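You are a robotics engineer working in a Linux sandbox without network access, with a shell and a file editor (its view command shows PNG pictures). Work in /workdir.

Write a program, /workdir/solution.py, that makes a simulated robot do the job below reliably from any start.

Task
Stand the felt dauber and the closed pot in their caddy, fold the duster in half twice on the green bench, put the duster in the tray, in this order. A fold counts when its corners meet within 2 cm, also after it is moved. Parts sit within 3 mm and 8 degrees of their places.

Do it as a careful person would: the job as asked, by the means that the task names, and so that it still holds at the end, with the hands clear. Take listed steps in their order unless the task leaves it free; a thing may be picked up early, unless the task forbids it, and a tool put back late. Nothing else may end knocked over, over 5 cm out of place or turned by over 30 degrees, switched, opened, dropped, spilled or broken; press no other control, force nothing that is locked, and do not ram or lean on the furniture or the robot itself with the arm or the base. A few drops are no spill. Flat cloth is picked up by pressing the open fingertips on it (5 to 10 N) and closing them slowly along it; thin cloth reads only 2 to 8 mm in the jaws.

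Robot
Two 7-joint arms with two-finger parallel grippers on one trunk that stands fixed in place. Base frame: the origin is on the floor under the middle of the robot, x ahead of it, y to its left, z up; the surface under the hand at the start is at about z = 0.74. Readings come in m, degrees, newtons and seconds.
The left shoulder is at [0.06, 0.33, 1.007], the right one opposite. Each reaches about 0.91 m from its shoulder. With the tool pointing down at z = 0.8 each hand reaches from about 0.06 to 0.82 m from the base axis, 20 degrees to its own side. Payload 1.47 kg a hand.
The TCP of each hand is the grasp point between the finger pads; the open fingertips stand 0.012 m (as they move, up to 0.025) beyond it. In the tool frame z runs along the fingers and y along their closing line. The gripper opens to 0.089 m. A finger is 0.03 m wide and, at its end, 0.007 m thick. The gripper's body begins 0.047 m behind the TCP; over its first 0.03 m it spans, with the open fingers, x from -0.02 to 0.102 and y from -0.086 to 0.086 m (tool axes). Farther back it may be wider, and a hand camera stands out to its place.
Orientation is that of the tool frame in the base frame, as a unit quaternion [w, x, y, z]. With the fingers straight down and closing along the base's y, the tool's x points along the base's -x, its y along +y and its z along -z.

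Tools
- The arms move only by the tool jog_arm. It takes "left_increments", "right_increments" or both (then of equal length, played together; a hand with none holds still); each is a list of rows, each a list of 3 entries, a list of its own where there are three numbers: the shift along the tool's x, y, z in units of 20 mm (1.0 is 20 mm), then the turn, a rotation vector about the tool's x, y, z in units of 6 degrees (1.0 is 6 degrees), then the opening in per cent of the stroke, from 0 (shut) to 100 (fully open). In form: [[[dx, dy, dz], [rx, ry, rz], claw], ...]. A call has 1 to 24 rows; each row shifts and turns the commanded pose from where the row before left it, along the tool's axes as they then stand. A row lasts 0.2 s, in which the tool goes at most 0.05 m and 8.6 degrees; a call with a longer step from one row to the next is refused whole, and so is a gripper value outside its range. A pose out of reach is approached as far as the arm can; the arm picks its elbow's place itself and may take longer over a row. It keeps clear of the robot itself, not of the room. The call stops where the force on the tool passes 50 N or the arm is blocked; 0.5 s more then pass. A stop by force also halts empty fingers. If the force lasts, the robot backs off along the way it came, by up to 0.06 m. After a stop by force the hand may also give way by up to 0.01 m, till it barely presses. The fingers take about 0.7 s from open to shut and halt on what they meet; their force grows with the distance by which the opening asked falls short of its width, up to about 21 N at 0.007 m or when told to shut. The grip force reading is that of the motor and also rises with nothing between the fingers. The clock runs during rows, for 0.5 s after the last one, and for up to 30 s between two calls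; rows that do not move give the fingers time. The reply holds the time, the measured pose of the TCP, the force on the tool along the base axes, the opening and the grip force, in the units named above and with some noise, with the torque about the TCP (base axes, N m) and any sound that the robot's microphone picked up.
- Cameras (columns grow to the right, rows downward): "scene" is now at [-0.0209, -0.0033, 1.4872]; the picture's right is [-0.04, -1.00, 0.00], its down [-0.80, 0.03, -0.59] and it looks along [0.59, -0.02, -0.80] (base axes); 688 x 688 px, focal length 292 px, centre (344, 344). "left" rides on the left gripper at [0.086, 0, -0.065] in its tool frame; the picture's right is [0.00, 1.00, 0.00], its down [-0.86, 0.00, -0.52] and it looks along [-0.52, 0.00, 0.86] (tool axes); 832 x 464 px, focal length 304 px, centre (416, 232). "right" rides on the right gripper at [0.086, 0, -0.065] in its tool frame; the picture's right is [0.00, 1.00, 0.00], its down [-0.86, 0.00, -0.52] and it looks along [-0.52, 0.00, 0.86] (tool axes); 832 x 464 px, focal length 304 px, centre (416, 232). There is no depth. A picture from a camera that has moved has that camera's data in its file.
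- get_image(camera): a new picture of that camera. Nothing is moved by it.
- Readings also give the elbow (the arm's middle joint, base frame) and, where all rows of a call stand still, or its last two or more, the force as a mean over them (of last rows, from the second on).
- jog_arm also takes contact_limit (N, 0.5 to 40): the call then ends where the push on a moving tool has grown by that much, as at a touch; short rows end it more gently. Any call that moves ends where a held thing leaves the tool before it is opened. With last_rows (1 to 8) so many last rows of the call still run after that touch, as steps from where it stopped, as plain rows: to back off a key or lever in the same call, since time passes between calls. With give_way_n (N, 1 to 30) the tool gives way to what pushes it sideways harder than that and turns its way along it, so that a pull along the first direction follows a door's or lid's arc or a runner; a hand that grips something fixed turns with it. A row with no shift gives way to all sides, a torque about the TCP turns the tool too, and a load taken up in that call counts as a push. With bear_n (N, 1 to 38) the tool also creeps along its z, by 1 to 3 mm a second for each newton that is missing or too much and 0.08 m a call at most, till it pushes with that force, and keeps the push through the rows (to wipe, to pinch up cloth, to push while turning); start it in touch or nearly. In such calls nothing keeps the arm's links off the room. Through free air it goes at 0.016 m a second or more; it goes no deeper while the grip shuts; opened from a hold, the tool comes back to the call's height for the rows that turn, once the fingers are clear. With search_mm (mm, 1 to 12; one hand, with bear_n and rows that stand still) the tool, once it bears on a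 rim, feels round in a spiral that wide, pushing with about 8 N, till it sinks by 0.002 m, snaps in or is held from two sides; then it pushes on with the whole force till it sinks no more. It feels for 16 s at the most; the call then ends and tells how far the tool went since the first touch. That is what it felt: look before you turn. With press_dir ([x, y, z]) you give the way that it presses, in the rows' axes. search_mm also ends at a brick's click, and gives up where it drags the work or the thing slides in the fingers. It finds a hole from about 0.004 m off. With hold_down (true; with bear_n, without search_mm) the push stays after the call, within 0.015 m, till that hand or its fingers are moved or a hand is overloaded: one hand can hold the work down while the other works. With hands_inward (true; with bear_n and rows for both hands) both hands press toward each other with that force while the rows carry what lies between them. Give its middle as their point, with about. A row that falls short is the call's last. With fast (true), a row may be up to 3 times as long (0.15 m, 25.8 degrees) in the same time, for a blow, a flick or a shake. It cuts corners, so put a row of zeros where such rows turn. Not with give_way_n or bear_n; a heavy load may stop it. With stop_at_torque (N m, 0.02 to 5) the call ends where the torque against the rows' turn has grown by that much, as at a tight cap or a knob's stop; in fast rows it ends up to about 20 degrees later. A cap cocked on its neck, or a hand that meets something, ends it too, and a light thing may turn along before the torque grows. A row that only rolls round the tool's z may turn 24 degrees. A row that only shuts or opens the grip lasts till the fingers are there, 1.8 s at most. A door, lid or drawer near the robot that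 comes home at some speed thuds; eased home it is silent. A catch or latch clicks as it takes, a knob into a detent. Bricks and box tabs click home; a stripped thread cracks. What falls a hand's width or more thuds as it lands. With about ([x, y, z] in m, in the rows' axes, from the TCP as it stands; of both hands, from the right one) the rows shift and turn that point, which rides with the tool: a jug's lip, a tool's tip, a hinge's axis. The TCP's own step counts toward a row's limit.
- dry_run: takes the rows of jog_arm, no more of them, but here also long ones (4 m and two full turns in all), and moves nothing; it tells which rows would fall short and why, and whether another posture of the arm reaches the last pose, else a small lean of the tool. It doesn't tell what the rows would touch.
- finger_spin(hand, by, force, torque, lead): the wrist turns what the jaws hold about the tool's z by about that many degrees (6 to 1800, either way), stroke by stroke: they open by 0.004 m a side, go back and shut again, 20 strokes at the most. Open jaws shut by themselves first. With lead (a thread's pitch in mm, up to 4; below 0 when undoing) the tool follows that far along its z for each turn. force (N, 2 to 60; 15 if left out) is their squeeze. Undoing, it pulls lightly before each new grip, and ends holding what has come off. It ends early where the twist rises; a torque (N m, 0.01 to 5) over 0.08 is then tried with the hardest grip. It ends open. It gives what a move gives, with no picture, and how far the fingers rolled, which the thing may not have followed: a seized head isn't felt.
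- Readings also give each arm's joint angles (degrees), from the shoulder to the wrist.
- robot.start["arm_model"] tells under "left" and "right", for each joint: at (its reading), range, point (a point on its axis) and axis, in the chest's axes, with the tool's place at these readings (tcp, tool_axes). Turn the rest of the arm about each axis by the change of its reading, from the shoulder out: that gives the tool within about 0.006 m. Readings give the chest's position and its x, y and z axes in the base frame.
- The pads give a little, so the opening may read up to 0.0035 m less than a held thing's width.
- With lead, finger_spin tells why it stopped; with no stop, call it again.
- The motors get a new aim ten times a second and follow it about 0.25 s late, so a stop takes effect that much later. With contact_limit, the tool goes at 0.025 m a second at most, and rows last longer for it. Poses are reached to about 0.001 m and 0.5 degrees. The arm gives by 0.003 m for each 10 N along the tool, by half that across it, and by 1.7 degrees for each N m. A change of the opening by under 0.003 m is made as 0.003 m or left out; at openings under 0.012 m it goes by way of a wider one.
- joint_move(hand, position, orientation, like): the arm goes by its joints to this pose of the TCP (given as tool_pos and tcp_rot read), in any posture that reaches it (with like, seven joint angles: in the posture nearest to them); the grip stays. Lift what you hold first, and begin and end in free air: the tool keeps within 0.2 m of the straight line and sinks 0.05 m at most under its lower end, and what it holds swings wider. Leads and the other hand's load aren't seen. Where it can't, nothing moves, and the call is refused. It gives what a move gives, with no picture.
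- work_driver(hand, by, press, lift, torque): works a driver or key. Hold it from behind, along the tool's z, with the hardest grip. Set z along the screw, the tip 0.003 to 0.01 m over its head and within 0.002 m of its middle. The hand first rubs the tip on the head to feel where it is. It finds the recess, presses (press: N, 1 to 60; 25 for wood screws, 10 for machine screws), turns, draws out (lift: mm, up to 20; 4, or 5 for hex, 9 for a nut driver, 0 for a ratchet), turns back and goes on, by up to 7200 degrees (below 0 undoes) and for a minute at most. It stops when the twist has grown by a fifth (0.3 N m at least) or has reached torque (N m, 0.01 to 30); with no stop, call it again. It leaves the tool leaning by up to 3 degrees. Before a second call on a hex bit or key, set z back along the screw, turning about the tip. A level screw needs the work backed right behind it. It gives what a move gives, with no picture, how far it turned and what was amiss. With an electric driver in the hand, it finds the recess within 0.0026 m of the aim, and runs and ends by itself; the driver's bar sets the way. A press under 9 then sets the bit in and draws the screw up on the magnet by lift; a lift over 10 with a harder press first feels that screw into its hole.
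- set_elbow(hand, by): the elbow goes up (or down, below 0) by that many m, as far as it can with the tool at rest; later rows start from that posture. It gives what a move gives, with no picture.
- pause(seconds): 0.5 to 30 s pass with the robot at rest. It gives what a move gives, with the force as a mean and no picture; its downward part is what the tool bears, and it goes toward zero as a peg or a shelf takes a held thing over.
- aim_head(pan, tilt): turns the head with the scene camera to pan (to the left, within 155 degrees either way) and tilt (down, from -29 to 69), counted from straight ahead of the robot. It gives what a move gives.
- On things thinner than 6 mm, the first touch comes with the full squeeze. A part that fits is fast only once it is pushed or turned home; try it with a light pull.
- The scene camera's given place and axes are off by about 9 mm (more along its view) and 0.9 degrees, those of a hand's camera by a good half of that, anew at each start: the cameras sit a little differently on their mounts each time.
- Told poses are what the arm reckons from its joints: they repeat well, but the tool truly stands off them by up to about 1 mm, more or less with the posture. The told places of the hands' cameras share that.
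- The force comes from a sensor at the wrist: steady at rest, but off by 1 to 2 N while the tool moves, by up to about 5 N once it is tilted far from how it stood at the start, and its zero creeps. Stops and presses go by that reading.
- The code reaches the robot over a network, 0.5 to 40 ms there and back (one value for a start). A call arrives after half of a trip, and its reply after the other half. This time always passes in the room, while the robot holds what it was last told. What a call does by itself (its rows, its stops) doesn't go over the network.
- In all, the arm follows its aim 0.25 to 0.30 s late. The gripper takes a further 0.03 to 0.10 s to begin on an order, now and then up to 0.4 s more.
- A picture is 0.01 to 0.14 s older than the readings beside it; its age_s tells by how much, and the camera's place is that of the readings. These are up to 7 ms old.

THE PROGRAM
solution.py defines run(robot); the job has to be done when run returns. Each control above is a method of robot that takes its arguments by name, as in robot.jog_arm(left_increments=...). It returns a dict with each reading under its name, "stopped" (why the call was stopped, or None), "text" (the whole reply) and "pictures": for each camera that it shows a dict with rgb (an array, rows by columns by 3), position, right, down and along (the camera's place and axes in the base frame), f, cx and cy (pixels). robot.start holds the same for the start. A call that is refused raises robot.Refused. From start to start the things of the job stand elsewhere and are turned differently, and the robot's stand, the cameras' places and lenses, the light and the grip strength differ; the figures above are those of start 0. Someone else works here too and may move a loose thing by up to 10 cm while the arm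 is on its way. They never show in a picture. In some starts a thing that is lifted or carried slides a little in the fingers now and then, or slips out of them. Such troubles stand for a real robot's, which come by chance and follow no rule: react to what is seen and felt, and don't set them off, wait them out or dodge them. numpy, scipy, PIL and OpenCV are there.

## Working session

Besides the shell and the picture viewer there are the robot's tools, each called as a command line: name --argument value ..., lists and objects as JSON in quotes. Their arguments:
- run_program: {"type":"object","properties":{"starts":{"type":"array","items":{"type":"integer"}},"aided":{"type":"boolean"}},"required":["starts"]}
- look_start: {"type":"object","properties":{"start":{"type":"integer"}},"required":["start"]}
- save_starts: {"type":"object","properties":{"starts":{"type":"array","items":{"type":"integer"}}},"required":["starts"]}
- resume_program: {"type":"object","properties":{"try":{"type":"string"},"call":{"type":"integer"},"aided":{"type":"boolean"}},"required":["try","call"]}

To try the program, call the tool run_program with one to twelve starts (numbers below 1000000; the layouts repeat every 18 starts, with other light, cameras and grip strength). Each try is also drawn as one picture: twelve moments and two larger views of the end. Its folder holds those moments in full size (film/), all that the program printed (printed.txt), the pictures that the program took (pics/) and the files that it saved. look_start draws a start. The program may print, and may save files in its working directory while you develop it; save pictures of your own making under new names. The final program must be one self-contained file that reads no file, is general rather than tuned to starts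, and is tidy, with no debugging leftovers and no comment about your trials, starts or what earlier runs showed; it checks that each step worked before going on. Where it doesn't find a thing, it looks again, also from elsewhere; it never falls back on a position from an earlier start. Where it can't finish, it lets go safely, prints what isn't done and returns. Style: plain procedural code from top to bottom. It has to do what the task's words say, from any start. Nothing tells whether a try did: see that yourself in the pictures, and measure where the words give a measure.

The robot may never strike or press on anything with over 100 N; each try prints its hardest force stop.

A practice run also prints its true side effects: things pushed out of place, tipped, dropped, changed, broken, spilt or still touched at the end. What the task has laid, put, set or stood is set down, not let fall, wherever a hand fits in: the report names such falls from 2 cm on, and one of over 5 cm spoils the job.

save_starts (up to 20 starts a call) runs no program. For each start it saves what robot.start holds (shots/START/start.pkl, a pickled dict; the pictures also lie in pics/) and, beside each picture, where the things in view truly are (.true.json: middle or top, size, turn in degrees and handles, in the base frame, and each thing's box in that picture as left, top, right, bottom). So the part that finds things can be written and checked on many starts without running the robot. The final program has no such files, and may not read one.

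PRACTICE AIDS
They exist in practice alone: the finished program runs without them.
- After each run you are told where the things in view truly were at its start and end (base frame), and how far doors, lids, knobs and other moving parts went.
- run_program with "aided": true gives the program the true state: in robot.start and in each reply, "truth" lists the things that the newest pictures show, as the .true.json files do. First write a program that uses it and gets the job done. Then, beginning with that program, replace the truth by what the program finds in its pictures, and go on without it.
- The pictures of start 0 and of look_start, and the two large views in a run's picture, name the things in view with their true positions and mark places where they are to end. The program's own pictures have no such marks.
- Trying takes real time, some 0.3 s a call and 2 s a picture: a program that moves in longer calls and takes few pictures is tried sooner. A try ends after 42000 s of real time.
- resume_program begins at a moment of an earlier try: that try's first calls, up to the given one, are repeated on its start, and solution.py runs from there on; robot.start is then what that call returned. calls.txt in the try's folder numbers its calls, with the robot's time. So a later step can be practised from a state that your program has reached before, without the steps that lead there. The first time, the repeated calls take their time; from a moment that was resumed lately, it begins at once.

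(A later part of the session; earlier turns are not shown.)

```bash
cd /workdir/src; cat d_cloth.py | head -420
```

```text
# ---------------------------------------------------------------- seeing the duster

EDGE = 0.31   # the duster's side
BLUR = 0.004  # by how much cloth looks wider than it is


def area(outline):
    return np.sum(outline[:, 0] * np.roll(outline[:, 1], -1) - outline[:, 1] * np.roll(outline[:, 0], -1)) / 2


def mark_out():
    """Finds the middle of the free patch of bench between its left edge and the rigid things."""
    near, left = S['corner']
    right = others()[:, 1].max() + 0.005
    S['patch'] = np.array([max(near + 0.025, 0.32) + EDGE / 2, min((left + right) / 2, right + 0.19, left - 0.165)])


def trace_duster(view, centre, z):
    """The duster's outline at height z, as points 1 mm apart that run anticlockwise, or None."""
    colour, grid = chart(view, view['colour'], centre, 0.35, z, 0.001)
    (near, left), x, y = S['corner'], grid[..., 0], grid[..., 1]
    green = (x > near + 0.01) & (y < left - 0.01) & (y > others()[:, 1].max() + 0.01)
    yellow = np.where(green, colour[..., 0] - colour[..., 1] > 0.42, colour[..., 1] < -0.33) & (y < left + 0.06)
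    yellow = cv2.morphologyEx(yellow.astype(np.uint8), cv2.MORPH_OPEN, np.ones((3, 3), np.uint8))
    contours = [c for c in cv2.findContours(yellow, cv2.RETR_EXTERNAL, cv2.CHAIN_APPROX_NONE)[0] if cv2.contourArea(c) > 5000]
    if not contours:
        return None
    columns, rows = max(contours, key=cv2.contourArea)[:, 0].T
    points = gaussian_filter1d(grid[rows, columns, :2], 1.5, axis=0, mode='wrap')
    run = np.r_[0, np.cumsum(length(np.diff(points, axis=0)))]
    points = np.stack([np.interp(np.arange(0, run[-1], 0.001), run, axis) for axis in points.T], 1)
    return points if area(points) > 0 else points[::-1]


def see_duster(centre, z=1.12):
    """Looks for the duster, first round centre, till all of it is in view. Its outline, or None."""
    spots = [S['patch'], AT['tray'][:2], AT['caddy'][:2]]
    for _ in range(5):
        hand = 'left' if centre[1] > S['patch'][1] - 0.15 else 'right'
        park(OTHER[hand])
        hover(hand, centre + [0, 0.4 * (z - 0.895)], z, 180 * SIDE[hand] + 90, 100)
        view = S['view'] = look(hand)
        outline = trace_duster(view, centre, BENCH + 0.002)
        if outline is None:
            centre, spots, z = spots[0], spots[1:] + spots[:1], 1.12
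            continue
        rows = project(view, np.c_[outline, np.full(len(outline), BENCH)])[:, 1]
        if 3 < rows.min() and rows.max() < 320:
            break
        centre, z = (outline.min(0) + outline.max(0)) / 2 + [0, 0.03 if rows.min() <= 3 else -0.03], 1.12
    return outline


def vertices(outline):
    """The outline's sharp points: their numbers, the angles there and the directions that halve them."""
    ahead, behind = (bearing((np.roll(outline, k, 0) - outline).T) for k in (-25, 25))
    angle = (behind - ahead) % 360
    sharp = np.flatnonzero((angle == minimum_filter1d(angle, 41, mode='wrap')) & (angle < 150))
    return [(i, angle[i], heading(ahead[i] + angle[i] / 2)) for i in sharp]


def cramped(spot):
    return length(others()[:, :2] - spot).min() < 0.035


def by_hand(a, b):
    """Two spots in the order left hand, right hand."""
    return (a, b) if heading(60) @ (a - b) > 0 else (b, a)


def strain(hand, spot, line=None):
    """By how many degrees the hand has to lean to reach a spot on the bench."""
    return length(leaned(hand, pose_of(hand, spot, BENCH + TIP, 0, (0, 0)), line)[4:6])


def best_edge(outline, inward=None):
    """The two vertices, in anticlockwise order, that look most like the ends of one of the duster's edges, or None.

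    If a direction is given, the duster has to lie on that side of the edge.
    """
    choices = [(12, None)]
    points = [v for v in vertices(outline) if not cramped(outline[v[0]] + 0.03 * v[2])]
    for a in points:
        for b in points:
            ends, chord = outline[[a[0], b[0]]], outline[b[0]] - outline[a[0]]
            if 0.17 < length(chord) < EDGE + 0.05 and (inward is None or left_of(unit(chord)) @ inward > 0.8):
                between = np.roll(outline, -a[0], 0)[:(b[0] - a[0]) % len(outline)]
                bulge = abs((between - ends[0]) @ left_of(unit(chord))).max()
                flaw = abs(length(chord) - EDGE) / 0.03 + (abs(a[1] - 92) + abs(b[1] - 92)) / 30 + bulge / 0.02
                flaw += sum(map(strain, SIDE, by_hand(*ends))) / 8 - 0.7 * left_of(unit(chord)) @ S['hem']
                flaw += 1.5 * sum(length(ends - tried).max() < 0.04 for tried in S['in vain'])
                choices.append((flaw, (a, b)))
    return min(choices, key=lambda choice: choice[0])[1]


def sides_of(outline):
    """The middles of the four sides of a duster that lies as a rectangle, anticlockwise, and how far its outline strays from them."""
    box = cv2.boxPoints(cv2.minAreaRect((outline * 1000).astype(np.float32))).astype(float) / 1000
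    box = box if area(box) > 0 else box[::-1]
    middles, stray = [], 0
    for a, b in zip(box, np.roll(box, -1, 0)):
        along, inward = (outline - (a + b) / 2) @ unit(b - a), (outline - a) @ left_of(unit(b - a))
        side = (abs(along) < length(b - a) / 2 - 0.02) & (inward < np.ptp(inward) / 2)
        middles.append((a + b) / 2 + np.median(inward[side]) * left_of(unit(b - a)))
        stray = max(stray, np.ptp(inward[side]))
    return np.array(middles), stray


def side_facing(outline, way):
    """The middle of the side that faces this way, and the direction from there into the duster."""
    middles = sides_of(outline)[0]
    side = np.argmax(middles @ way)
    return middles[side], unit(middles[side - 2] - middles[side])


def lies_as(outline, long, short, slack):
    """True if the outline is a rectangle of about these measures."""
    middles, stray = sides_of(outline)
    measures = np.sort(length(middles[:2] - middles[2:])) - BLUR
    return stray < 2 * slack and (abs(measures - [short, long]) < slack).all()


def is_square(outline):
    """True if the duster lies folded twice, even if its layers have shifted."""
    return outline is not None and lies_as(outline, EDGE / 2 + 0.012, EDGE / 2, 0.018)


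def stagger(outline):
    """How far the top layer's edges show inside the outline at the open corner: at the side opposite the last crease and at the other."""
    sides = [side_facing(outline, way) for way in (-S['crease'], left_of(S['crease']))]
    corner = sides[0][0] + sides[1][0] - sides_of(outline)[0].mean(0)
    depth, run = np.meshgrid(np.arange(0, 0.05, 0.0005), np.arange(0, 0.03, 0.001), indexing='ij')
    light, found = S['view']['colour'] @ np.float32([0.5, 0, 1]), []
    for (_, inward), (_, along) in (sides, sides[::-1]):
        step = 0
        for slant in np.linspace(-0.25, 0.25, 11):
            spots = corner + (depth + slant * run)[..., None] * inward + (run + 0.006)[..., None] * along
            pixels = project(S['view'], np.dstack([spots, np.full(depth.shape, BENCH + 0.008)]))
            patch = cv2.remap(light.astype(np.float32), pixels.astype(np.float32), None, cv2.INTER_LINEAR)
            step = np.maximum(step, np.median(gaussian_filter1d(patch, 1, 0, 1) - gaussian_filter1d(patch, 8, 0, 1), 1))
        edges = np.flatnonzero((step > 0.0075) & (-step == minimum_filter1d(-step, 13)))
        found.append(depth[edges.max(initial=0), 0])
    return np.array(found)


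# ---------------------------------------------------------------- touching the duster

def has_cloth(hand):
    return 0.0008 <= width(hand) < 0.03


def share(gap):
    return gap / STROKE * 100


def tips_at(hand, spot, height, lean=(0, 0), yaw=None, grip=None):
    """The pose that has the shut fingertips at this height over a spot."""
    pose = pose_of(hand, spot, BENCH + height + TIP, yaw, lean, grip)
    pose[:3] = np.r_[spot, BENCH + height] - TIP * frame(leaned(hand, pose))[:, 2]
    return leaned(hand, pose)


def straddle(hand, spot, along, gap):
    """Brings the fingers over a spot, level with each other and a gap apart along a direction."""
    park(OTHER[hand])
    yaw = nearest(bearing(along) + 90, 180 * SIDE[hand], 180)
    return hover(hand, spot, 0.85, yaw, share(gap), leaned(hand, pose_of(hand, spot, 0.86, yaw, (0, 0)), left_of(along))[4:6])


def touch(hands):
    """Lowers the fingertips till they touch. Gives the loads that were felt just before."""
    travel({hand: [pose_of(hand, z=BENCH + 0.055)] for hand in hands}, rest=2)
    idle = [load(hand) for hand in hands]
    for hand in hands:
        move(hand, z=BENCH + 0.008, step=0.005, contact_limit=3)
    return idle


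def pinch(hands, force=8):
    """Presses the open fingertips on the cloth and closes them along it, again where they stay empty. True if each hand has it."""
    start = {hand: pose_of(hand, z=BENCH + 0.055) for hand in hands}
    for _ in range(2):
        travel({hand: [pose_of(hand, z=BENCH + 0.055), start[hand]] for hand in hands})
        touch(hands)
        play({hand: [pose_of(hand, grip=AIM[hand][6] * part) for part in np.r_[1, 1, 1, np.linspace(1, 0, 8), 0, 0]] for hand in hands}, bear_n=force)
        hands = [hand for hand in hands if not has_cloth(hand)]
        if not hands:
            return True
        force = 10
    return False


def pinch_edge(hand, edge, inward, depth, most):
    """Pins all layers with one finger and pushes their edge up to it with the other.

    A bunch thicker than most lies crosswise and is gripped anew. Gives its first thickness, or None if the hand is empty.
    """
    span, tilt = depth + 0.007, 1.5
    if not straddle(hand, edge + inward * (depth - span / 2), inward, span):
        return None
    roll = AIM[hand][4:6].copy()
    move(hand, lean=roll + tilt * inward)
    idle = touch([hand])[0]
    for _ in range(3):
        play({hand: [pose_of(hand, lean=roll + tilt * inward)] * 5}, bear_n=10)
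        force, torque = load(hand) - idle
        uneven = -(torque[:2] @ left_of(inward) + 0.02 * force[:2] @ inward) / max(force[2], 5) / (span + 0.007) - 0.05
        if abs(uneven) < 0.15:
            break
        tilt += 1.6 * np.clip(uneven, -0.5, 0.5)
    pinned = AIM[hand][:2] + inward * span / 2

    def drawn_to(gaps):
        return {hand: [pose_of(hand, pinned - inward * gap / 2, lean=roll + tilt * span / max(gap, 0.02) * inward, grip=share(gap)) for gap in gaps]}

    play(drawn_to(np.r_[np.linspace(span, 0, 9)[1:], 0, 0]), bear_n=10)
    thickness = width(hand)
    for force in (4, 3):
        if width(hand) > most:
            play(drawn_to([0.02, 0.02]), bear_n=10)
            play(drawn_to([0.012, 0.006, 0, 0, 0]), bear_n=force)
    return thickness if has_cloth(hand) else release([hand])


def release(hands, opening=30):
    """Opens the fingers where they are and lifts them clear."""
    travel({hand: [pose_of(hand, grip=opening)] for hand in hands}, rest=1)
    for hand in hands:
        rise(hand, 0.86)


def drape(hand, end, way):
    """Lowers cloth that hangs from one hand along a slope, so that it trails behind the hand, and lets go."""
    steps = ((-0.2, AIM[hand][2]), (-0.12, min(AIM[hand][2], 0.92)), (0, BENCH + 0.035))
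    for _ in range(2):
        if travel({hand: [leaned(hand, pose_of(hand, end + s * way, z, lean=(0, 0))) for s, z in steps]}, 0.025) or not has_cloth(hand):
            break
    release([hand])
    S['hem'] = np.zeros(2)


def abandon():
    """After a grip is lost: lays down on the patch what a hand still holds."""
    keeper = next((hand for hand in SIDE if has_cloth(hand) and AIM[hand][2] > 0.8), None)
    release([hand for hand in SIDE if hand != keeper])
    if keeper:
        park(OTHER[keeper])
        drape(keeper, S['patch'] - [0.11, 0], heading(180))


def pair_turn():
    return nearest(bearing(AIM['left'] - AIM['right']), 60)


def hover_pair(a, b, opening):
    """Brings the hands over two spots, with their fingers closing across the line between them. True if they got there."""
    a, b = by_hand(a, b)
    turn, leans = nearest(bearing(a - b), 60), []
    for hand, spot in zip(SIDE, (a, b)):
        lean = leaned(hand, pose_of(hand, spot, 0.85, 0, (0, 0)), heading(turn))[4:6]
        leans.append(lean if length(lean) < 20 else (0, 0))
    return (hover('left', a, 0.85, turn + 180, opening, leans[0]) and hover('right', b - [0, 0.15], 0.85, turn - 180, opening)
            and hover('right', b, 0.85, AIM['right'][3], lean=leans[1]))


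def carry_pair(steps, span=None, step=0.025, **options):
    """Moves both hands as one through steps of (middle, z, turn, opening); a z of None keeps the height. True if they got through."""
    span, now = span or length((AIM['left'] - AIM['right'])[:2]), pair_turn()
    return travel({hand: [leaned(hand, pose_of(hand, middle + side * span / 2 * heading(turn), z, AIM[hand][3] + turn - now, (0, 0), grip))
                          for middle, z, turn, grip in steps] for hand, side in SIDE.items()}, step, **options)


def lift_pair(first, spot, z):
    """Lifts the cloth to the first height, then on to z over a spot, with the hands side by side."""
    middle, turn = (AIM['left'] + AIM['right'])[:2] / 2, pair_turn()
    steps = [(middle + t * (spot - middle), first + (z - first) * min(1.5 * t, 1), turn + t * (90 - turn), 0) for t in np.linspace(0, 1, 7)]
    return carry_pair(steps + steps[-1:] * 3) and all(map(has_cloth, SIDE))


def stretch():
    """Draws the hands apart till the cloth between them is taut. The span to go on with, or None if a hand has lost it."""
    travel({hand: [pose_of(hand, (AIM[hand][0], S['patch'][1] + side * 0.2))] for hand, side in SIDE.items()}, 0.005, contact_limit=2.5)
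    return length((pos('left') - pos('right'))[:2]) - 0.007 if all(map(has_cloth, SIDE)) else None


# ---------------------------------------------------------------- spreading the duster

def shake_out(outline):
    """Lifts the duster by a single layer, so that it falls open, and lays it on the patch."""
    points = sorted(vertices(outline), key=lambda v: v[1])
    spots = [outline[i] + (0.03 if angle < 70 else 0.055) * halving for i, angle, halving in points]
    spots = sorted([spot for spot in spots if not cramped(spot)] or [outline.mean(0)],
                   key=lambda spot: sum(length(spot - tried).min() < 0.03 for tried in S['in vain']))[:3]
    for spot in spots:
        S['in vain'].append(np.array([spot]))
        hand = min(SIDE, key=lambda hand: length(spot - shoulder(hand)[:2]))
        if straddle(hand, spot, left_of(unit(spot - shoulder(hand)[:2])), 0.04) and pinch([hand], 6) and (width(hand) < 0.005 or spot is spots[-1]):
            rise(hand, 1.15)
            return drape(hand, S['patch'] - [0.11, 0], heading(180))
        release([hand])


def spread(outline, a, b, top_only, over):
    """Takes the duster by two vertices, stretches it in the air and draws it down flat on the patch, turned over if that is asked."""
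    inward = left_of(unit(outline[b[0]] - outline[a[0]]))
    deep, opening, force = (0.013, 45, 6) if top_only else (0.005, 55, 8)
    if not (hover_pair(*[outline[i] + 0.029 * halving + deep * inward for i, _, halving in (a, b)], opening) and pinch(SIDE, force)):
        return release(SIDE)
    way = heading(0 if (inward[0] < -0.5) != over else 180)
    end = np.array([min(S['patch'][0] + 0.22, 0.75) if way[0] > 0 else max(S['corner'][0] + 0.045, 0.3), S['patch'][1]])
    span = lift_pair(0.82, end - 0.3 * way, 1.07) and stretch()
    slope = ((-0.31, 1.05), (-0.28, 1.0), (-0.03, 0.785), (0, 0.769))
    if not (span and carry_pair([(end + s * way, z, 90, 0) for s, z in slope], span)):
        return abandon()
    play({hand: [pose_of(hand, AIM[hand][:2] + 0.024 * part * way, grip=55 * part) for part in np.r_[0, 0, np.linspace(0, 1, 6), 1]] for hand in SIDE})
    release(SIDE, 55)
    S['hem'] = way


def drag(middle, inward):
    """Slides the duster by one edge to the end of the patch."""
    if hover_pair(middle - 0.1 * left_of(inward), middle + 0.1 * left_of(inward), 0):
        touch(SIDE)
        carry_pair([(middle, None, pair_turn(), 0)] * 2 + [(drag_end(middle, inward), None, 90, 0)], step=0.018, bear_n=3)
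    release(SIDE, 0)


def drag_end(middle, inward):
    return np.array([np.clip(middle[0] - 0.13 * np.sign(inward[0]), max(S['corner'][0] + 0.04, 0.31), 0.755), S['patch'][1]])


def unroll(outline):
    """Slides the duster away from the side that may be tucked under, after sliding it back if there is no room. False if it cannot."""
    for _ in range(2):
        edge = best_edge(outline, S['hem'])
        if edge is None:
            return False
        a, b = outline[[edge[0][0], edge[1][0]]]
        inward = left_of(unit(b - a))
        middle = (a + b) / 2 + 0.04 * inward
        if (middle - drag_end(middle, inward)) @ inward > 0.06:
            drag(middle, inward)
            return True
        middle, inward = side_facing(outline, S['hem'])
        drag(middle + 0.02 * inward, inward)
        outline = see_duster(S['patch'])
        if outline is None:
            break
    return False


# ---------------------------------------------------------------- folding the duster

def fold_sheet(outline):
    """Lifts the flat duster along a middle line, so that the halves hang together, and lays it down as a strip."""
    middles = sides_of(outline)[0]
    lines = [by_hand(a + 0.018 * unit(b - a), b + 0.018 * unit(a - b)) for a, b in zip(middles[:2], middles[2:])]
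    line = min(lines, key=lambda ends: sum(map(strain, SIDE, ends)) - 6 * abs(unit(ends[0] - ends[1])[0]))
    if not (hover_pair(*line, 50) and pinch(SIDE)):
        return release(SIDE)
    way = heading(180)
    end = S['patch'] + 0.14 * way
    span = lift_pair(0.925, end - 0.28 * way, 0.925) and stretch()
    slope = ((-0.27, 0.905), (-0.17, 0.88), (-0.12, 0.85), (-0.06, 0.8), (-0.02, 0.775), (0, 0.772))
    if not (span and carry_pair([(end + s * way, z, 90, 0) for s, z in slope], span, 0.02)):
        return abandon()
    for _ in range(2):
        if carry_pair([(end + s * way, z, 90, 20) for s, z in ((0, 0.772), (0, 0.776), (0.04, 0.782), (0.04, 0.86))], step=0.02):
            break
    S['hem'] = np.zeros(2)


def fold_strip(outline):
    """Takes both layers at the strip's right end and carries them over in an arc to its left end."""
    middles = sides_of(outline)[0]
    start, goal = sorted(middles[np.argmax(length(middles[:2] - middles[2:]))::2], key=lambda middle: middle[1])
    way, depth = unit(goal - start), 0.042
    S['crease'] = -way
    thickness = pinch_edge('left', start, way, depth, 0.0078)
    if not thickness:
        return
    doubled = 0.0055 < thickness < 0.0078
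    radius = (length(goal - start) - (0.009 if doubled else 0.019)) / 2 - depth
    way = unit(way - 0.018 * left_of(way))
    arc = [(radius * (1 - np.cos(a)), radius * np.sin(a), np.interp(a, [1.05, 2.6], [0, 30]), 0) for a in np.radians(np.r_[15:151:15, 162, 172])]
    off = [(2 * radius, 0.014, 30, 25)] * 3 + [(2 * radius + 0.025, 0.053, 30, 25), (2 * radius + 0.025, 0.078, 0, 25)]
    arc, off = ([tips_at('left', start + (depth + s) * way, height + 0.002, -lean * way, grip=grip) for s, height, lean, grip in steps] for steps in (arc, off))
    if travel({'left': arc}, 0.02) and not travel({'left': off}, 0.02):
        travel({'left': off[2:]}, 0.02)
    release(['left'])


def pat(outline):
    """Brushes the open side of the folded duster, which the grip has bent up, outward and presses it down."""
    edge, inward = side_facing(outline, -S['crease'])
    for aside in (0, 0.055):
        spot = edge + aside * left_of(inward)
        if straddle('left', spot + 0.075 * inward, left_of(inward), 0):
            travel({'left': [tips_at('left', spot + s * inward, height) for s, height in ((0.075, 0.018), (0.02, 0.012))]}, 0.015)
            move('left', z=BENCH + 0.008, step=0.005, contact_limit=3)
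            play({'left': [AIM['left']] * 6}, bear_n=15)
    rise('left', 0.86)


def is_neat(outline):
    return is_square(outline) and length(stagger(outline)) < 0.026


def cover(outline):
    return area(outline) / EDGE ** 2


def lay_flat(outline):
    """Works on the duster till it lies flat and open. Its outline, or None."""
    S['hem'], S['in vain'], stalls, fails = np.zeros(2), [], 0, 0
    for _ in range(30):
        if outline is None or lies_as(outline, EDGE, EDGE, 0.011) and cover(outline) > (0.965 if stalls else 0.985):
            return outline
```

```bash
cd /workdir/src; cat d_cloth.py | tail -n +420; cat z_dev.py; cat ../dev/ls.py
```

```text
            return outline
        before, edge = outline, best_edge(outline)
        if S['hem'].any() and stalls < 2 and cover(outline) > 0.74:
            unroll(outline)
            outline = see_duster(S['patch'])
            if outline is not None and cover(outline) < cover(before) + 0.01:
                S['hem'], stalls = -S['hem'], stalls + 1
        elif edge and fails < 3:
            spread(outline, *edge, top_only=fails > 0 and cover(outline) < 0.6, over=stalls > 0)
            outline, stalls = see_duster(S['patch']), 0
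            if outline is not None:
                fails = fails + 1 if cover(outline) < min(cover(before) + 0.1, 0.74) else 0
                if length(outline.mean(0) - before.mean(0)) < 0.02:
                    S['in vain'].append(before[[edge[0][0], edge[1][0]]])
        else:
            shake_out(outline)
            outline, fails = see_duster(S['patch']), 0
    return None


def fold_duster():
    """Spreads the duster and folds it twice, starting over where a step has gone wrong. Its outline when folded, or None."""
    outline = see_duster(S['patch'])
    for _ in range(8):
        outline = lay_flat(outline)
        if outline is None:
            break
        fold_sheet(outline)
        outline = see_duster(S['patch'])
        for _ in range(2):
            if outline is not None and lies_as(outline, EDGE, EDGE / 2, 0.008):
                fold_strip(outline)
                outline = see_duster(S['patch'] + [-0.06, 0.08], 0.97)
                if is_square(outline):
                    pat(outline)
                    outline = see_duster(outline.mean(0), 0.97)
                    if is_neat(outline):
                        return outline
    return None


# ---------------------------------------------------------------- the duster into the tray

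def way_in():
    """The direction along the tray in which the duster goes into it."""
    return heading(nearest(AT['tray'][3], -90, 90))


def doorstep():
    """Where the folded duster is to lie before the tray, and the way that its last crease is to face there."""
    wall = AT['tray'][:2] - 0.11 * way_in()
    for more in range(0, 31, 5):
        way = heading(bearing(way_in()) + more)
        goal = wall - (0.12 + 0.08 * abs(way @ left_of(way_in()))) * way
        if strain('right', wall - 0.09 * way, left_of(way)) < 16 and min(strain(hand, goal) for hand in SIDE) < 6:
            break
    return goal, way


def slide(outline, goal, way):
    """Slides the folded duster to a goal under the fingertips, turning its last crease to face this way."""
    middle, turn = sides_of(outline)[0].mean(0), nearest(bearing(way) - bearing(-side_facing(outline, S['crease'])[1]), 0)
    hand = min(SIDE, key=lambda hand: strain(hand, middle) + strain(hand, goal))
    if straddle(hand, middle, heading(bearing(goal - shoulder(hand)[:2]) + 90 - turn), 0.05):
        touch([hand])
        travel({hand: [AIM[hand]] * 2 + [leaned(hand, pose_of(hand, goal, yaw=AIM[hand][3] + turn, lean=(0, 0)))]}, 0.018, bear_n=5)
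        S['crease'] = way
    rise(hand, 0.86)


def draw_in(outline):
    """Takes the folded duster by its last crease and draws it low over the rim, so that its layers stay together. True if it was taken."""
    edge, inward = side_facing(outline, S['crease'])
    thickness = pinch_edge('right', edge, inward, 0.05, 0.02)
    if not thickness:
        return False
    way, here, yaw = way_in(), AIM['right'][:2], AIM['right'][3]
    path = [tips_at('right', here, 0.015), tips_at('right', here - 0.02 * inward, 0.065)]
    yaw += nearest(bearing(way) - bearing(-inward), 0)
    path += [tips_at('right', AT['tray'][:2] + s * way, height, yaw=yaw) for s, height in ((-0.09, 0.065), (-0.04, 0.055), (0, 0.035), (0.058 if thickness > 0.009 else 0.035, 0.017))]
    travel({'right': path}, 0.015)
    move('right', grip=25, rest=2)
    move('right', AIM['right'][:2] + 0.015 * way, AIM['right'][2] + 0.04, step=0.015)
    rise('right', 0.86)
    S['crease'] = way
    return True


def smooth(outline):
    """Pins the last crease with one finger and strokes the top layer, which the grip has drawn in, out with the other."""
    edge, inward = side_facing(outline, S['crease'])
    pinned = edge + 0.015 * inward - 0.03 * left_of(inward)
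    back = np.clip((edge - AT['tray'][:2]) @ inward + 0.085, 0, 0.015)
    if straddle('right', pinned + 0.009 * inward, inward, 0.058):
        travel({'right': [pose_of('right', z=BENCH + 0.06), pose_of('right', pinned + 0.029 * inward, BENCH + 0.035)]}, 0.012)
        move('right', z=BENCH + 0.008, step=0.005, contact_limit=3)
        play({'right': [AIM['right']] * 3}, bear_n=10)
        play({'right': [pose_of('right', pinned + (0.029 + part * (0.012 - back)) * inward, grip=share(0.058 + part * 0.024))
                        for part in np.r_[np.linspace(0, 1, 6), 1]]}, bear_n=10)
    rise('right', 0.86)


def from_tray(outline):
    """How far the duster reaches from the tray's middle toward any of its walls."""
    return abs((outline - AT['tray'][:2]) @ np.array([way_in(), left_of(way_in())]).T).max()


def see_both(centre):
    """Looks at the duster and finds the tray anew. The duster's outline, or None."""
    outline = see_duster(centre, 0.97)
    tray = find(S['view'], 'tray', AT['tray'], 0.05)
    if tray is None:
        survey(['tray'])
    else:
        AT['tray'] = tray
    return outline


def lay_in_tray(outline):
    """Brings the folded duster into the tray. True if it is seen to lie there with its corners together."""
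    for _ in range(7):
        if not is_square(outline) or length(outline.mean(0) - AT['tray'][:2]) < 0.16:
            break
        goal, way = doorstep()
        edge, inward = side_facing(outline, S['crease'])
        if length(edge + EDGE / 4 * inward - goal) < 0.018 and inward @ way < -0.97:
            outline = see_both(AT['tray'][:2] if draw_in(outline) else goal)
        else:
            slide(outline, goal, way)
            outline = see_both(goal + [0, 0.01])
    for strokes in range(6):
        if not is_square(outline) or from_tray(outline) > 0.115:
            return False
        if strokes == 5 or strokes and stagger(outline)[0] < 0.0115:
            break
        smooth(outline)
        outline = see_both(AT['tray'][:2])
    return length(stagger(outline)) < 0.022


# ================= development hooks
import functools, builtins, traceback, time
LOG = open('log.txt', 'w')
def log(*a): builtins.print('t%.0f' % S['reply']['time'] if 'reply' in S else '', *a, file=LOG, flush=True)
TN = {'dauber': 'felt dauber', 'lying dauber': 'felt dauber', 'pot': 'turned pot', 'lid': 'turned lid'}
TRUE = {}
def _upd(r):
    t = r.get('truth')
    if isinstance(t, dict): t = t.get('things', t)
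    for x in t or []: TRUE[x['name']] = x
def mm(v): return '(' + ' '.join('%.0f' % (1000 * x) for x in v) + ')'
def tpos(name):
    t = TRUE.get(TN.get(name, name))
    return None if t is None else np.array((t.get('centre') or t['top'])[:2])
def tstate(name):
    t = TRUE.get(TN.get(name, name))
    return '' if t is None or 'foot_top_z' not in t else '%s foot %.1f tilt %s' % (mm(t['centre'][:2]), t['foot_top_z'][0] * 1000, t['tilt'])
def gaps():
    t = TRUE.get('duster')
    if t is None: return ''
    C = np.array(t['own_corners']); d = lambda i, j: np.linalg.norm(C[i] - C[j]) * 1000
    g = sorted([d(0, 1), d(2, 3), d(0, 3), d(1, 2), d(0, 2), d(1, 3)])
    return 'gap %s top %.0f ' % ('%.0f' % g[-1] if g[-1] < 100 else '%.0f,%.0f' % tuple(g[:2]), t['top_z'] * 1000 - 740) + ''.join(mm(c - [0, 0, 0.74]) for c in C)
class Spy:
    def __init__(self, r): self.r = r; self.start = r.start; self.Refused = r.Refused; _upd(r.start)
    def __getattr__(self, k):
        f = getattr(self.r, k)
        def g(**kw):
            try: r = f(**kw)
            except self.Refused as e: log('  REFUSED', k, str(e)[:150]); raise
            _upd(r)
            if kw.get('bear_n') == 10 and len(kw.get('left_increments') or kw['right_increments']) == 10: S['wlog'] = min(r['left_grip_width'], r['right_grip_width'])
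            if k == 'get_image': S['pic'] = r['pictures'][kw['camera']]
            if r.get('stopped') and 'as much as was asked' not in r['stopped']: log('  STOP', k, r['stopped'][:160])
            if 'out of reach' in r.get('text', ''): log('  SHORT', [l[-90:] for l in r['text'].split('\n') if 'out of reach' in l][:1], {h: AIM[h].round(2).tolist() for h in SIDE if h + '_increments' in kw})
            if 'search_mm' in kw: log('  SEARCH from', [mm(pos(h)) for h in SIDE if h + '_increments' in kw])
            return r
        return g
def hook(name, after):
    if name not in globals(): return
    f = globals()[name]
    @functools.wraps(f)
    def g(*a, **k):
        r = f(*a, **k)
        try: after(r, *a, **k)
        except Exception: log('hook', name, traceback.format_exc()[-300:])
        return r
    globals()[name] = g
def _find(r, view, name, *a, **k):
    t = tpos(name)
    log(' find', name, None if r is None else '%s %.0f sc%.2f err%s' % (mm(r[:2]), r[3], match(view, name, r), mm(r[:2] - t) if t is not None else ''), tstate(name) if r is None or (t is not None and length(r[:2] - t) > 0.004) else '')
hook('find', _find)
hook('swing', lambda r, h, p: r or log('  NOSWING', h, p.round(2).tolist()))
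for _n in ('pick', 'carry', 'insert', 'seated'):
    hook(_n, lambda r, h, name, *a, _n=_n: log(_n, h, name, r, mm(pos(h)), 'w%.1f' % (width(h) * 1000), 'F', np.round(S['reply'][h + '_force']).tolist(), tstate(name)))
hook('stow', lambda r, name: log('STOW', name, r))
hook('find_bench', lambda r, v: log('bench', mm(r), mm(np.array(TRUE['green bench']['top'][:2]) + [-0.34, 0.64]) if 'green bench' in TRUE else ''))
import pickle
DBG = []; DATA = []
def tile(im, tag):
    cv2.putText(im, str(tag), (4, 16), 0, 0.5, (255, 255, 255), 1)
    DBG.append(im)
    r = DBG + [np.zeros_like(im)] * (-len(DBG) % 6)
    cv2.imwrite('dbg.jpg', np.vstack([np.hstack(r[k:k + 6]) for k in range(0, len(r), 6)]))
def _trace(r, view, centre, z):
    if r is None: return log(' trace None')
    c = (r.min(0) + r.max(0)) / 2; half = 0.2 if np.ptp(r, axis=0).max() > 0.22 else 0.125; cell = half / 150
    im = np.ascontiguousarray(chart(view, S['pic']['rgb'], c, half, z, cell)[0][:300, :300][::-1, ::-1, ::-1])
    px = lambda p: tuple(int(round(v)) for v in (299 - (p[:2] - c + half) / cell)[::-1])
    t = TRUE.get('duster')
    for k, q in enumerate(np.array(t['own_corners']) if t else []):
        cv2.circle(im, px(q), 2, (255, 0, 0), 1); cv2.putText(im, str(k), px(q), 0, 0.45, (255, 60, 60), 1)
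    S.setdefault('in vain', []); S.setdefault('hem', np.zeros(2)); e = best_edge(r)
    if e: cv2.line(im, px(r[e[0][0]]), px(r[e[1][0]]), (0, 0, 255), 1)
    m, stray = sides_of(r)
    txt = 'A%.2f %.0fx%.0f s%.0f' % (area(r) / EDGE ** 2, *(1000 * np.sort(length(m[:2] - m[2:]))), 1000 * stray)
    if 'crease' in S and is_square(r): txt += ' st%.0f,%.0f' % tuple(1000 * stagger(r))
    tile(im, 't%.0f ' % S['reply']['time'] + txt); log('T', txt, gaps() if area(r) < 0.06 and stray < 0.04 else '')
    DATA.append(dict(view={k: view[k] for k in ('at', 'axes')}, rgb=S['pic']['rgb'], outline=r, truth=t, time=S['reply']['time'], green={h: S[h + ' green'] for h in SIDE}, AT=dict(AT), corner=S['corner'], AIM=dict(AIM), S={k: v for k, v in S.items() if k not in ('robot', 'reply', 'pic', 'view')}))
    pickle.dump(DATA, open('data.pkl', 'wb'))
hook('trace_duster', _trace)
def state(): return ' | '.join('%s w%.1f' % (mm(pos(h)), width(h) * 1000) for h in SIDE)
hook('pinch_edge', lambda r, h, *a: log(' pinch_edge', bool(r), 'd%.0f w%.1f>%.1f' % (1000 * a[2], 1000 * S.get('wlog', 0), 1000 * width(h)), gaps().split(' top')[0]))
hook('pinch', lambda r, hands, *a: (r and len(hands) == 2) or log(' pinch', r, [round(1000 * width(h), 1) for h in hands]))
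for _n in ('lift_pair', 'hover_pair', 'straddle', 'abandon', 'drape'):
    hook(_n, lambda r, *a, _n=_n, **k: r or log(' ' + _n, r, state()))
def mark(tag): log('   ', tag, gaps().split('top')[-1])
hook('stretch', lambda r: log('  span', r and round(r * 1000), [round(width(h) * 1000, 1) for h in SIDE]))
for _n in ('spread', 'unroll', 'shake_out', 'fold_sheet', 'fold_strip', 'pat', 'slide', 'draw_in', 'smooth', 'lay_in_tray', 'do_job'):
    hook(_n, lambda r, *a, _n=_n, **k: log(_n.upper(), '' if r is None else r, gaps().split(' top')[0] if _n == 'pat' else ''))
hook('drag', lambda r, *a: log('DRAG'))
hook('mark_out', lambda r: log('patch', mm(S['patch']), mm(S['corner'])))
_run = run
def run(robot):
    try: _run(Spy(robot))
    except Exception: log(traceback.format_exc()); raise
# ls.py RUN [starts] : one compact line a start
import sys,glob,re
for d in sorted(glob.glob('/workdir/runs/%s_*'%sys.argv[1])):
    s=d.split('start')[1]
    if sys.argv[2:] and s not in sys.argv[2:]: continue
    out=[];k=0
    for l in open(d+'/log.txt'):
        l=re.sub(r'^t\d+ +','',l.strip()); g=re.search(r'gap ([\d,]+)',l); g='g'+g.group(1) if g else ''
        if l.startswith('T '): out.append('[%d:%s%s]'%(k,l[3:7].lstrip('0'),' '+g if g else '')); k+=1
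        elif l.startswith('pinch_edge'): out.append('PE%s(%s)'%('' if 'True' in l else 'x',' '.join(l.split()[2:4])))
        elif l.startswith('pinch'): out.append('p'+l.split('[')[1][:-1].replace(' ',''))
        elif l.startswith('span'): 
            if 'None' in l: out.append('lost')
        elif l.startswith('STOP') and 'left the tool' not in l: out.append('STOP')
        elif l.startswith('SHORT'): out.append('short')
        elif l.startswith('STOW') and 'False' in l: out.append(l)
        elif l.startswith('UNROLL'): out.append('U' if 'True' in l else 'u')
        elif l.split()[0] in ('SPREAD','SHAKE_OUT','FOLD_SHEET','FOLD_STRIP','SLIDE','DRAW_IN','SMOOTH','PAT','DO_JOB','abandon','LAY_IN_TRAY'): out.append({'SPREAD':'S','SHAKE_OUT':'K','FOLD_SHEET':'F1','FOLD_STRIP':'F2'}.get(l.split()[0],l.split()[0].lower()))
    print(s,' '.join(out))
```

```bash
cd /workdir/src; cat a_motion.py c_parts.py
```

```text
"""Stands the dauber and the closed pot in their caddy, folds the duster twice and lays it in the tray.

A pose is [x, y, z, yaw, lean x, lean y, opening]: the TCP in metres, the turn of the hand about the upright
and the lean of its fingertips in degrees, and the opening in per cent.
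"""
import cv2
import numpy as np
from scipy.ndimage import gaussian_filter1d, minimum_filter1d
from scipy.optimize import least_squares
from scipy.spatial.transform import Rotation as Rot

BENCH = 0.74     # height of the bench
TIP = 0.025      # from the TCP to the tips of the shut fingers
STROKE = 0.0888  # full opening of the fingers
SIDE = {'left': 1, 'right': -1}
OTHER = {'left': 'right', 'right': 'left'}
S = {}    # the robot, its last reply and what has been measured
AIM = {}  # the commanded pose of each hand
AT = {}   # where each rigid thing was last seen


def heading(degrees):
    return np.array([np.cos(np.radians(degrees)), np.sin(np.radians(degrees))])


def bearing(vector):
    return np.degrees(np.arctan2(vector[1], vector[0]))


def length(vector):
    return np.linalg.norm(vector, axis=-1)


def unit(vector):
    return vector / max(length(vector), 1e-9)


def left_of(vector):
    return np.array([-vector[1], vector[0]])


def nearest(angle, wanted, period=360):
    return wanted + (angle - wanted + period / 2) % period - period / 2


# ---------------------------------------------------------------- moving

def pos(hand):
    return np.array(S['reply'][hand + '_tool_pos'], float)


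def width(hand):
    return S['reply'][hand + '_grip_width']


def load(hand):
    """The force and the torque on the tool."""
    return np.array([S['reply'][hand + '_force'], S['reply'][hand + '_torque']])


def frame(pose):
    """The tool's axes in a pose."""
    lean = Rot.from_rotvec(np.radians([pose[5], -pose[4], 0]))
    return (lean * Rot.from_euler('z', pose[3], degrees=True)).as_matrix() @ np.diag([-1., 1, -1])


def measured(hand):
    """The pose that the readings tell."""
    w, x, y, z = S['reply'][hand + '_tcp_rot']
    axes = Rot.from_quat([x, y, z, w]).as_matrix()
    lean = np.degrees(np.arccos(np.clip(-axes[2, 2], -1, 1))) * unit(axes[:2, 2])
    upright = Rot.from_rotvec(np.radians([-lean[1], lean[0], 0])).as_matrix() @ axes
    return np.r_[pos(hand), nearest(bearing(-upright[:, 0]), AIM[hand][3]), lean, AIM[hand][6]]


def pose_of(hand, xy=None, z=None, yaw=None, lean=None, grip=None):
    """The hand's commanded pose with some entries changed."""
    pose = AIM[hand].copy()
    for value, entry in ((xy, slice(0, 2)), (z, 2), (yaw, 3), (lean, slice(4, 6)), (grip, 6)):
        if value is not None:
            pose[entry] = value
    return pose


def shoulder(hand):
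    return S['chest'] + S['model'][hand]['point'][0]


def wrist_ray(hand, pose):
    return pose[:3] - 0.247 * frame(pose)[:, 2] - shoulder(hand)


def in_reach(hand, pose):
    return 0.235 < length(wrist_ray(hand, pose)) < 0.705


def leaned(hand, pose, line=None):
    """The pose with as much added lean as brings it within reach; if a line is given, along that line only."""
    pose, away = pose.copy(), unit((pose[:3] - shoulder(hand))[:2])
    if line is not None:
        away = line * np.sign(line @ away)
    while not in_reach(hand, pose) and length(pose[4:6]) < 45:
        pose[4:6] += away * np.sign(length(wrist_ray(hand, pose)) - 0.5)
    return pose


def forward(hand, joints):
    """Elbow, TCP and tool axes at these joint angles."""
    model = S['model'][hand]
    turns = Rot.from_rotvec(np.array(model['axis']) * np.radians(joints - model['at'])[:, None]).as_matrix()
    axes, shift, points = np.eye(3), S['chest'], []
    for turn, point in zip(turns, np.array(model['point'])):
        points.append(axes @ point + shift)
        shift = shift + axes @ (point - turn @ point)
        axes = axes @ turn
    return points[3], axes @ model['tcp'] + shift, axes @ np.array(model['tool_axes']).T


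def posture(hand, pose):
    """Joint angles that reach the pose with the elbow swung outward, or None."""
    side, wanted, ray = SIDE[hand], frame(pose), unit(wrist_ray(hand, pose))
    outward = unit(side * np.cross([0, 0, 1], ray))
    normal = heading(-30) @ [outward, side * np.cross(ray, outward)]

    def miss(joints):
        elbow, tcp, axes = forward(hand, joints)
        return np.r_[tcp - pose[:3], 0.3 * Rot.from_matrix(wanted.T @ axes).as_rotvec(), 0.05 * (elbow - shoulder(hand)) @ normal]

    limits = np.array(S['model'][hand]['range']) + [6, -6]
    limits[1, 0] = 0
    guess = [-side * bearing(ray) - 60, 40, 70, 120, -35, 55, side * (pose[3] - bearing(ray)) - 155]
    solved = least_squares(miss, np.clip(guess, limits[:, 0] + 1, limits[:, 1] - 1), bounds=limits.T, x_scale=50, max_nfev=60)
    return solved.x if length(solved.fun[:6]) < 0.001 else None


def swing(hand, pose):
    """Moves by the joints into a roomy posture. True if that was possible."""
    joints = posture(hand, pose)
    if joints is None:
        return False
    x, y, z, w = Rot.from_matrix(frame(pose)).as_quat()
    try:
        S['reply'] = S['robot'].joint_move(hand=hand, position=pose[:3].tolist(), orientation=[w, x, y, z], like=joints.tolist())
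    except S['robot'].Refused:
        return False
    AIM[hand] = np.r_[pose[:6], AIM[hand][6]]
    if S['reply']['stopped']:
        AIM[hand] = measured(hand)
    return not S['reply']['stopped']


def play(paths, **options):
    """Runs equally long lists of poses, one row each. True if they were run to the end."""
    for first in range(0, len(next(iter(paths.values()))), 24):
        rows = {hand + '_increments': [] for hand in paths}
        for hand, poses in paths.items():
            for pose in poses[first:first + 24]:
                back = frame(AIM[hand]).T
                shift = back @ (pose[:3] - AIM[hand][:3]) / 0.02
                turn = np.degrees(Rot.from_matrix(back @ frame(pose)).as_rotvec()) / 6
                rows[hand + '_increments'].append([shift.tolist(), turn.tolist(), float(np.clip(pose[6], 0, 100))])
                AIM[hand] = pose
        S['reply'] = S['robot'].jog_arm(**rows, **options)
        cut = S['reply']['stopped'] or 'out of reach' in S['reply']['text']
        for hand in paths:
            if cut or 'bear_n' in options or length(pos(hand) - AIM[hand][:3]) > 0.015:
                AIM[hand] = measured(hand)
        if cut:
            return False
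    return True


def travel(ways, step=0.035, rest=0, **options):
    """Takes one hand, or both in step, through their lists of poses."""
    paths = {hand: [AIM[hand]] for hand in ways}
    for goals in zip(*ways.values()):
        changes = [goal - paths[hand][-1] for hand, goal in zip(ways, goals)]
        count = max(max(length(d[:3]) / step, (abs(d[3]) + length(d[4:6])) / 8, 1) for d in changes)
        for hand, goal in zip(ways, goals):
            paths[hand] += list(np.linspace(paths[hand][-1], goal, int(np.ceil(count - 1e-6)) + 1)[1:])
    return play({hand: path[1:] + [path[-1]] * rest for hand, path in paths.items()}, **options)


def move(hand, xy=None, z=None, yaw=None, lean=None, grip=None, **options):
    return travel({hand: [pose_of(hand, xy, z, yaw, lean, grip)]}, **options)


def rise(hand, z):
    """Lifts a hand that is lower than z. A stop that letting go has caused is passed over."""
    for _ in range(2):
        if AIM[hand][2] < z - 0.005:
            travel({hand: [leaned(hand, pose_of(hand, z=z))]})


def hover(hand, xy, z, yaw, grip=None, lean=(0, 0)):
    """Takes an empty hand over everything on the bench to a pose. True if it got there."""
    goal = leaned(hand, pose_of(hand, xy, z, yaw, lean, grip))
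    far = length(goal[:2] - AIM[hand][:2]) > 0.2 or abs(yaw - AIM[hand][3]) > 40
    level = max(z, 0.98 if far else 0.85)
    rise(hand, level)
    above = leaned(hand, pose_of(hand, xy, level, yaw, lean, grip))
    if far:
        swing(hand, above)
    return travel({hand: [above, goal]}) or travel({hand: [above, goal]})


def park(hand):
    """Takes a hand out of the other one's way."""
    spot = np.array([0.42, SIDE[hand] * 0.56])
    if length(AIM[hand][:2] - spot) > 0.02:
        hover(hand, spot, 1.06, 270 if hand == 'left' else -150, 100)


# ---------------------------------------------------------------- dauber, pot and lid

# For each part: the height of the grip over its foot, its width there and the opening to come down with.
GRIPS = {'dauber': (0.047, 0.019, 50), 'pot': (0.041, 0.049, 80), 'lid': (0.045, 0.018, 50)}
YAW = {'left': 255, 'right': -90}


def survey(names, first=0):
    """Looks over the bench, stretch by stretch, till these things are found. True if all are."""
    park('left')
    missing = set(names)
    for offset in np.roll([(0.15, -0.44), (0.1, -0.56), (0.2, -0.26), (0.36, -0.42), (0.06, -0.36), (0.3, -0.6)], -first, 0):
        spot = S['corner'] + offset
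        hover('right', (max(spot[0], 0.32), spot[1]), 1.05, -90, 100)
        view = look('right')
        for name in sorted(missing):
            place = find(view, name, spot, 0.2)
            if place is not None:
                AT[name] = place
                missing.remove(name)
        if not missing:
            return True
    return False


def inspect(hand, name, yaw):
    """Comes nearer to a part and finds it anew, till it is where it was expected. True if it is."""
    for z in (0.95, 0.87, 0.87, 0.87):
        hover(hand, AT[name][:2], z, yaw, 100)
        place = find(look(hand), name, AT[name], 0.04, AT[name][2])
        if place is None:
            return False
        shift, AT[name] = length((place - AT[name])[:2]), place
        if z < 0.9 and shift < 0.008:
            return True
    return False


def seat_of(name):
    return placed(np.array(SEATS[name]), AT['caddy'])


def others(name=None):
    """Points on the rigid things besides this one."""
    return np.vstack([placed(THINGS[other][0], AT[other]) for other in AT if other != name])


def choose_grip(name):
    """A hand that reaches the part and its seat, and a yaw at which the fingers have room."""
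    near = others(name) - AT[name][:3]
    near = near[near[:, 2] > 0.02, :2]
    choices = []
    for hand in ('right', 'left'):
        for turn in (0, -30, 30, -60, 60, -90):
            yaw = YAW[hand] + turn
            crowd = np.sum((abs(near @ heading(yaw)) < 0.022) & (abs(near @ heading(yaw + 90)) < GRIPS[name][2] / 200 * STROKE + 0.02))
            lean = sum(length(leaned(hand, pose_of(hand, spot[:2], BENCH + 0.05, yaw, (0, 0)))[4:6]) for spot in (AT[name], seat_of(name)))
            choices.append((lean + crowd, len(choices), hand, yaw))
    return min(choices)[2:]


def holds(hand, name):
    return abs(width(hand) - GRIPS[name][1]) < 0.006


def pick(hand, name):
    """Comes down on a standing part and grips it. True if it is held."""
    height, _, opening = GRIPS[name]
    move(hand, AT[name][:2], AT[name][2] + height + 0.05, grip=opening, rest=1)
    if move(hand, z=AT[name][2] + height, lean=(0, 0), step=0.005, contact_limit=4):
        move(hand, grip=0)
    return holds(hand, name)


def let_go(hand, name):
    move(hand, grip=(GRIPS[name][1] + 0.014) / STROKE * 100, rest=1)
    rise(hand, 0.86)


def carry(hand, name, spot):
    """Carries the held part just over what is in the way, to above a spot. True if it is still held."""
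    points, way = others(name), spot[:2] - AIM[hand][:2]
    along = np.clip((points[:, :2] - AIM[hand][:2]) @ unit(way), 0, length(way))
    in_way = length(points[:, :2] - AIM[hand][:2] - np.outer(along, unit(way))) < THINGS[name][2] / 2 + 0.012
    z = np.max(points[in_way, 2], initial=spot[2] + 0.012) + 0.012 + GRIPS[name][0]
    travel({hand: [pose_of(hand, z=z), pose_of(hand, spot[:2], z, YAW[hand], (0, 0))]}, step=0.02, rest=1)
    return holds(hand, name)


def insert(hand, name):
    """Lowers the held part into its seat, feeling for it if need be. True if it has sunk in."""
    home = seat_of(name)[2] + GRIPS[name][0]
    if move(hand, z=home - 0.006, step=0.005, contact_limit=4):
        return False
    if pos(hand)[2] < home + 0.016:
        play({hand: [AIM[hand]] * 8}, bear_n=10)
        if pos(hand)[2] > home + 0.007:
            play({hand: [AIM[hand]] * 3}, bear_n=10, search_mm=6)
    return pos(hand)[2] < home + 0.007


def seated(hand, name):
    """Looks at the caddy from above. True if the part is seen in its seat."""
    for _ in range(2):
        hover(hand, seat_of('pot')[:2] / 2 + seat_of('dauber')[:2] / 2, 0.9, YAW[hand], 100)
        view = look(hand)
        caddy = find(view, 'caddy', AT['caddy'], 0.04)
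        if caddy is not None:
            AT['caddy'] = caddy
            seat = seat_of(name)
            place = find(view, name, seat, 0.02, seat[2])
            if place is not None:
                AT[name] = place
            return place is not None and length(place[:2] - seat[:2]) < 0.004
        if not survey(['caddy']):
            return False
    return False


def stow(name):
    """Brings a part to its seat. True once it is seen there."""
    for attempt in range(6):
        hand, yaw = choose_grip(name)
        park(OTHER[hand])
        if seated(hand, name):
            return True
        if not inspect(hand, name, yaw):
            survey([name], attempt)
            continue
        start = AT[name].copy()
        if pick(hand, name) and carry(hand, name, seat_of(name)) and not insert(hand, name) and carry(hand, name, start):
            move(hand, z=start[2] + GRIPS[name][0] - 0.01, step=0.005, contact_limit=4)
        let_go(hand, name)
    return seated(hand, name)
```

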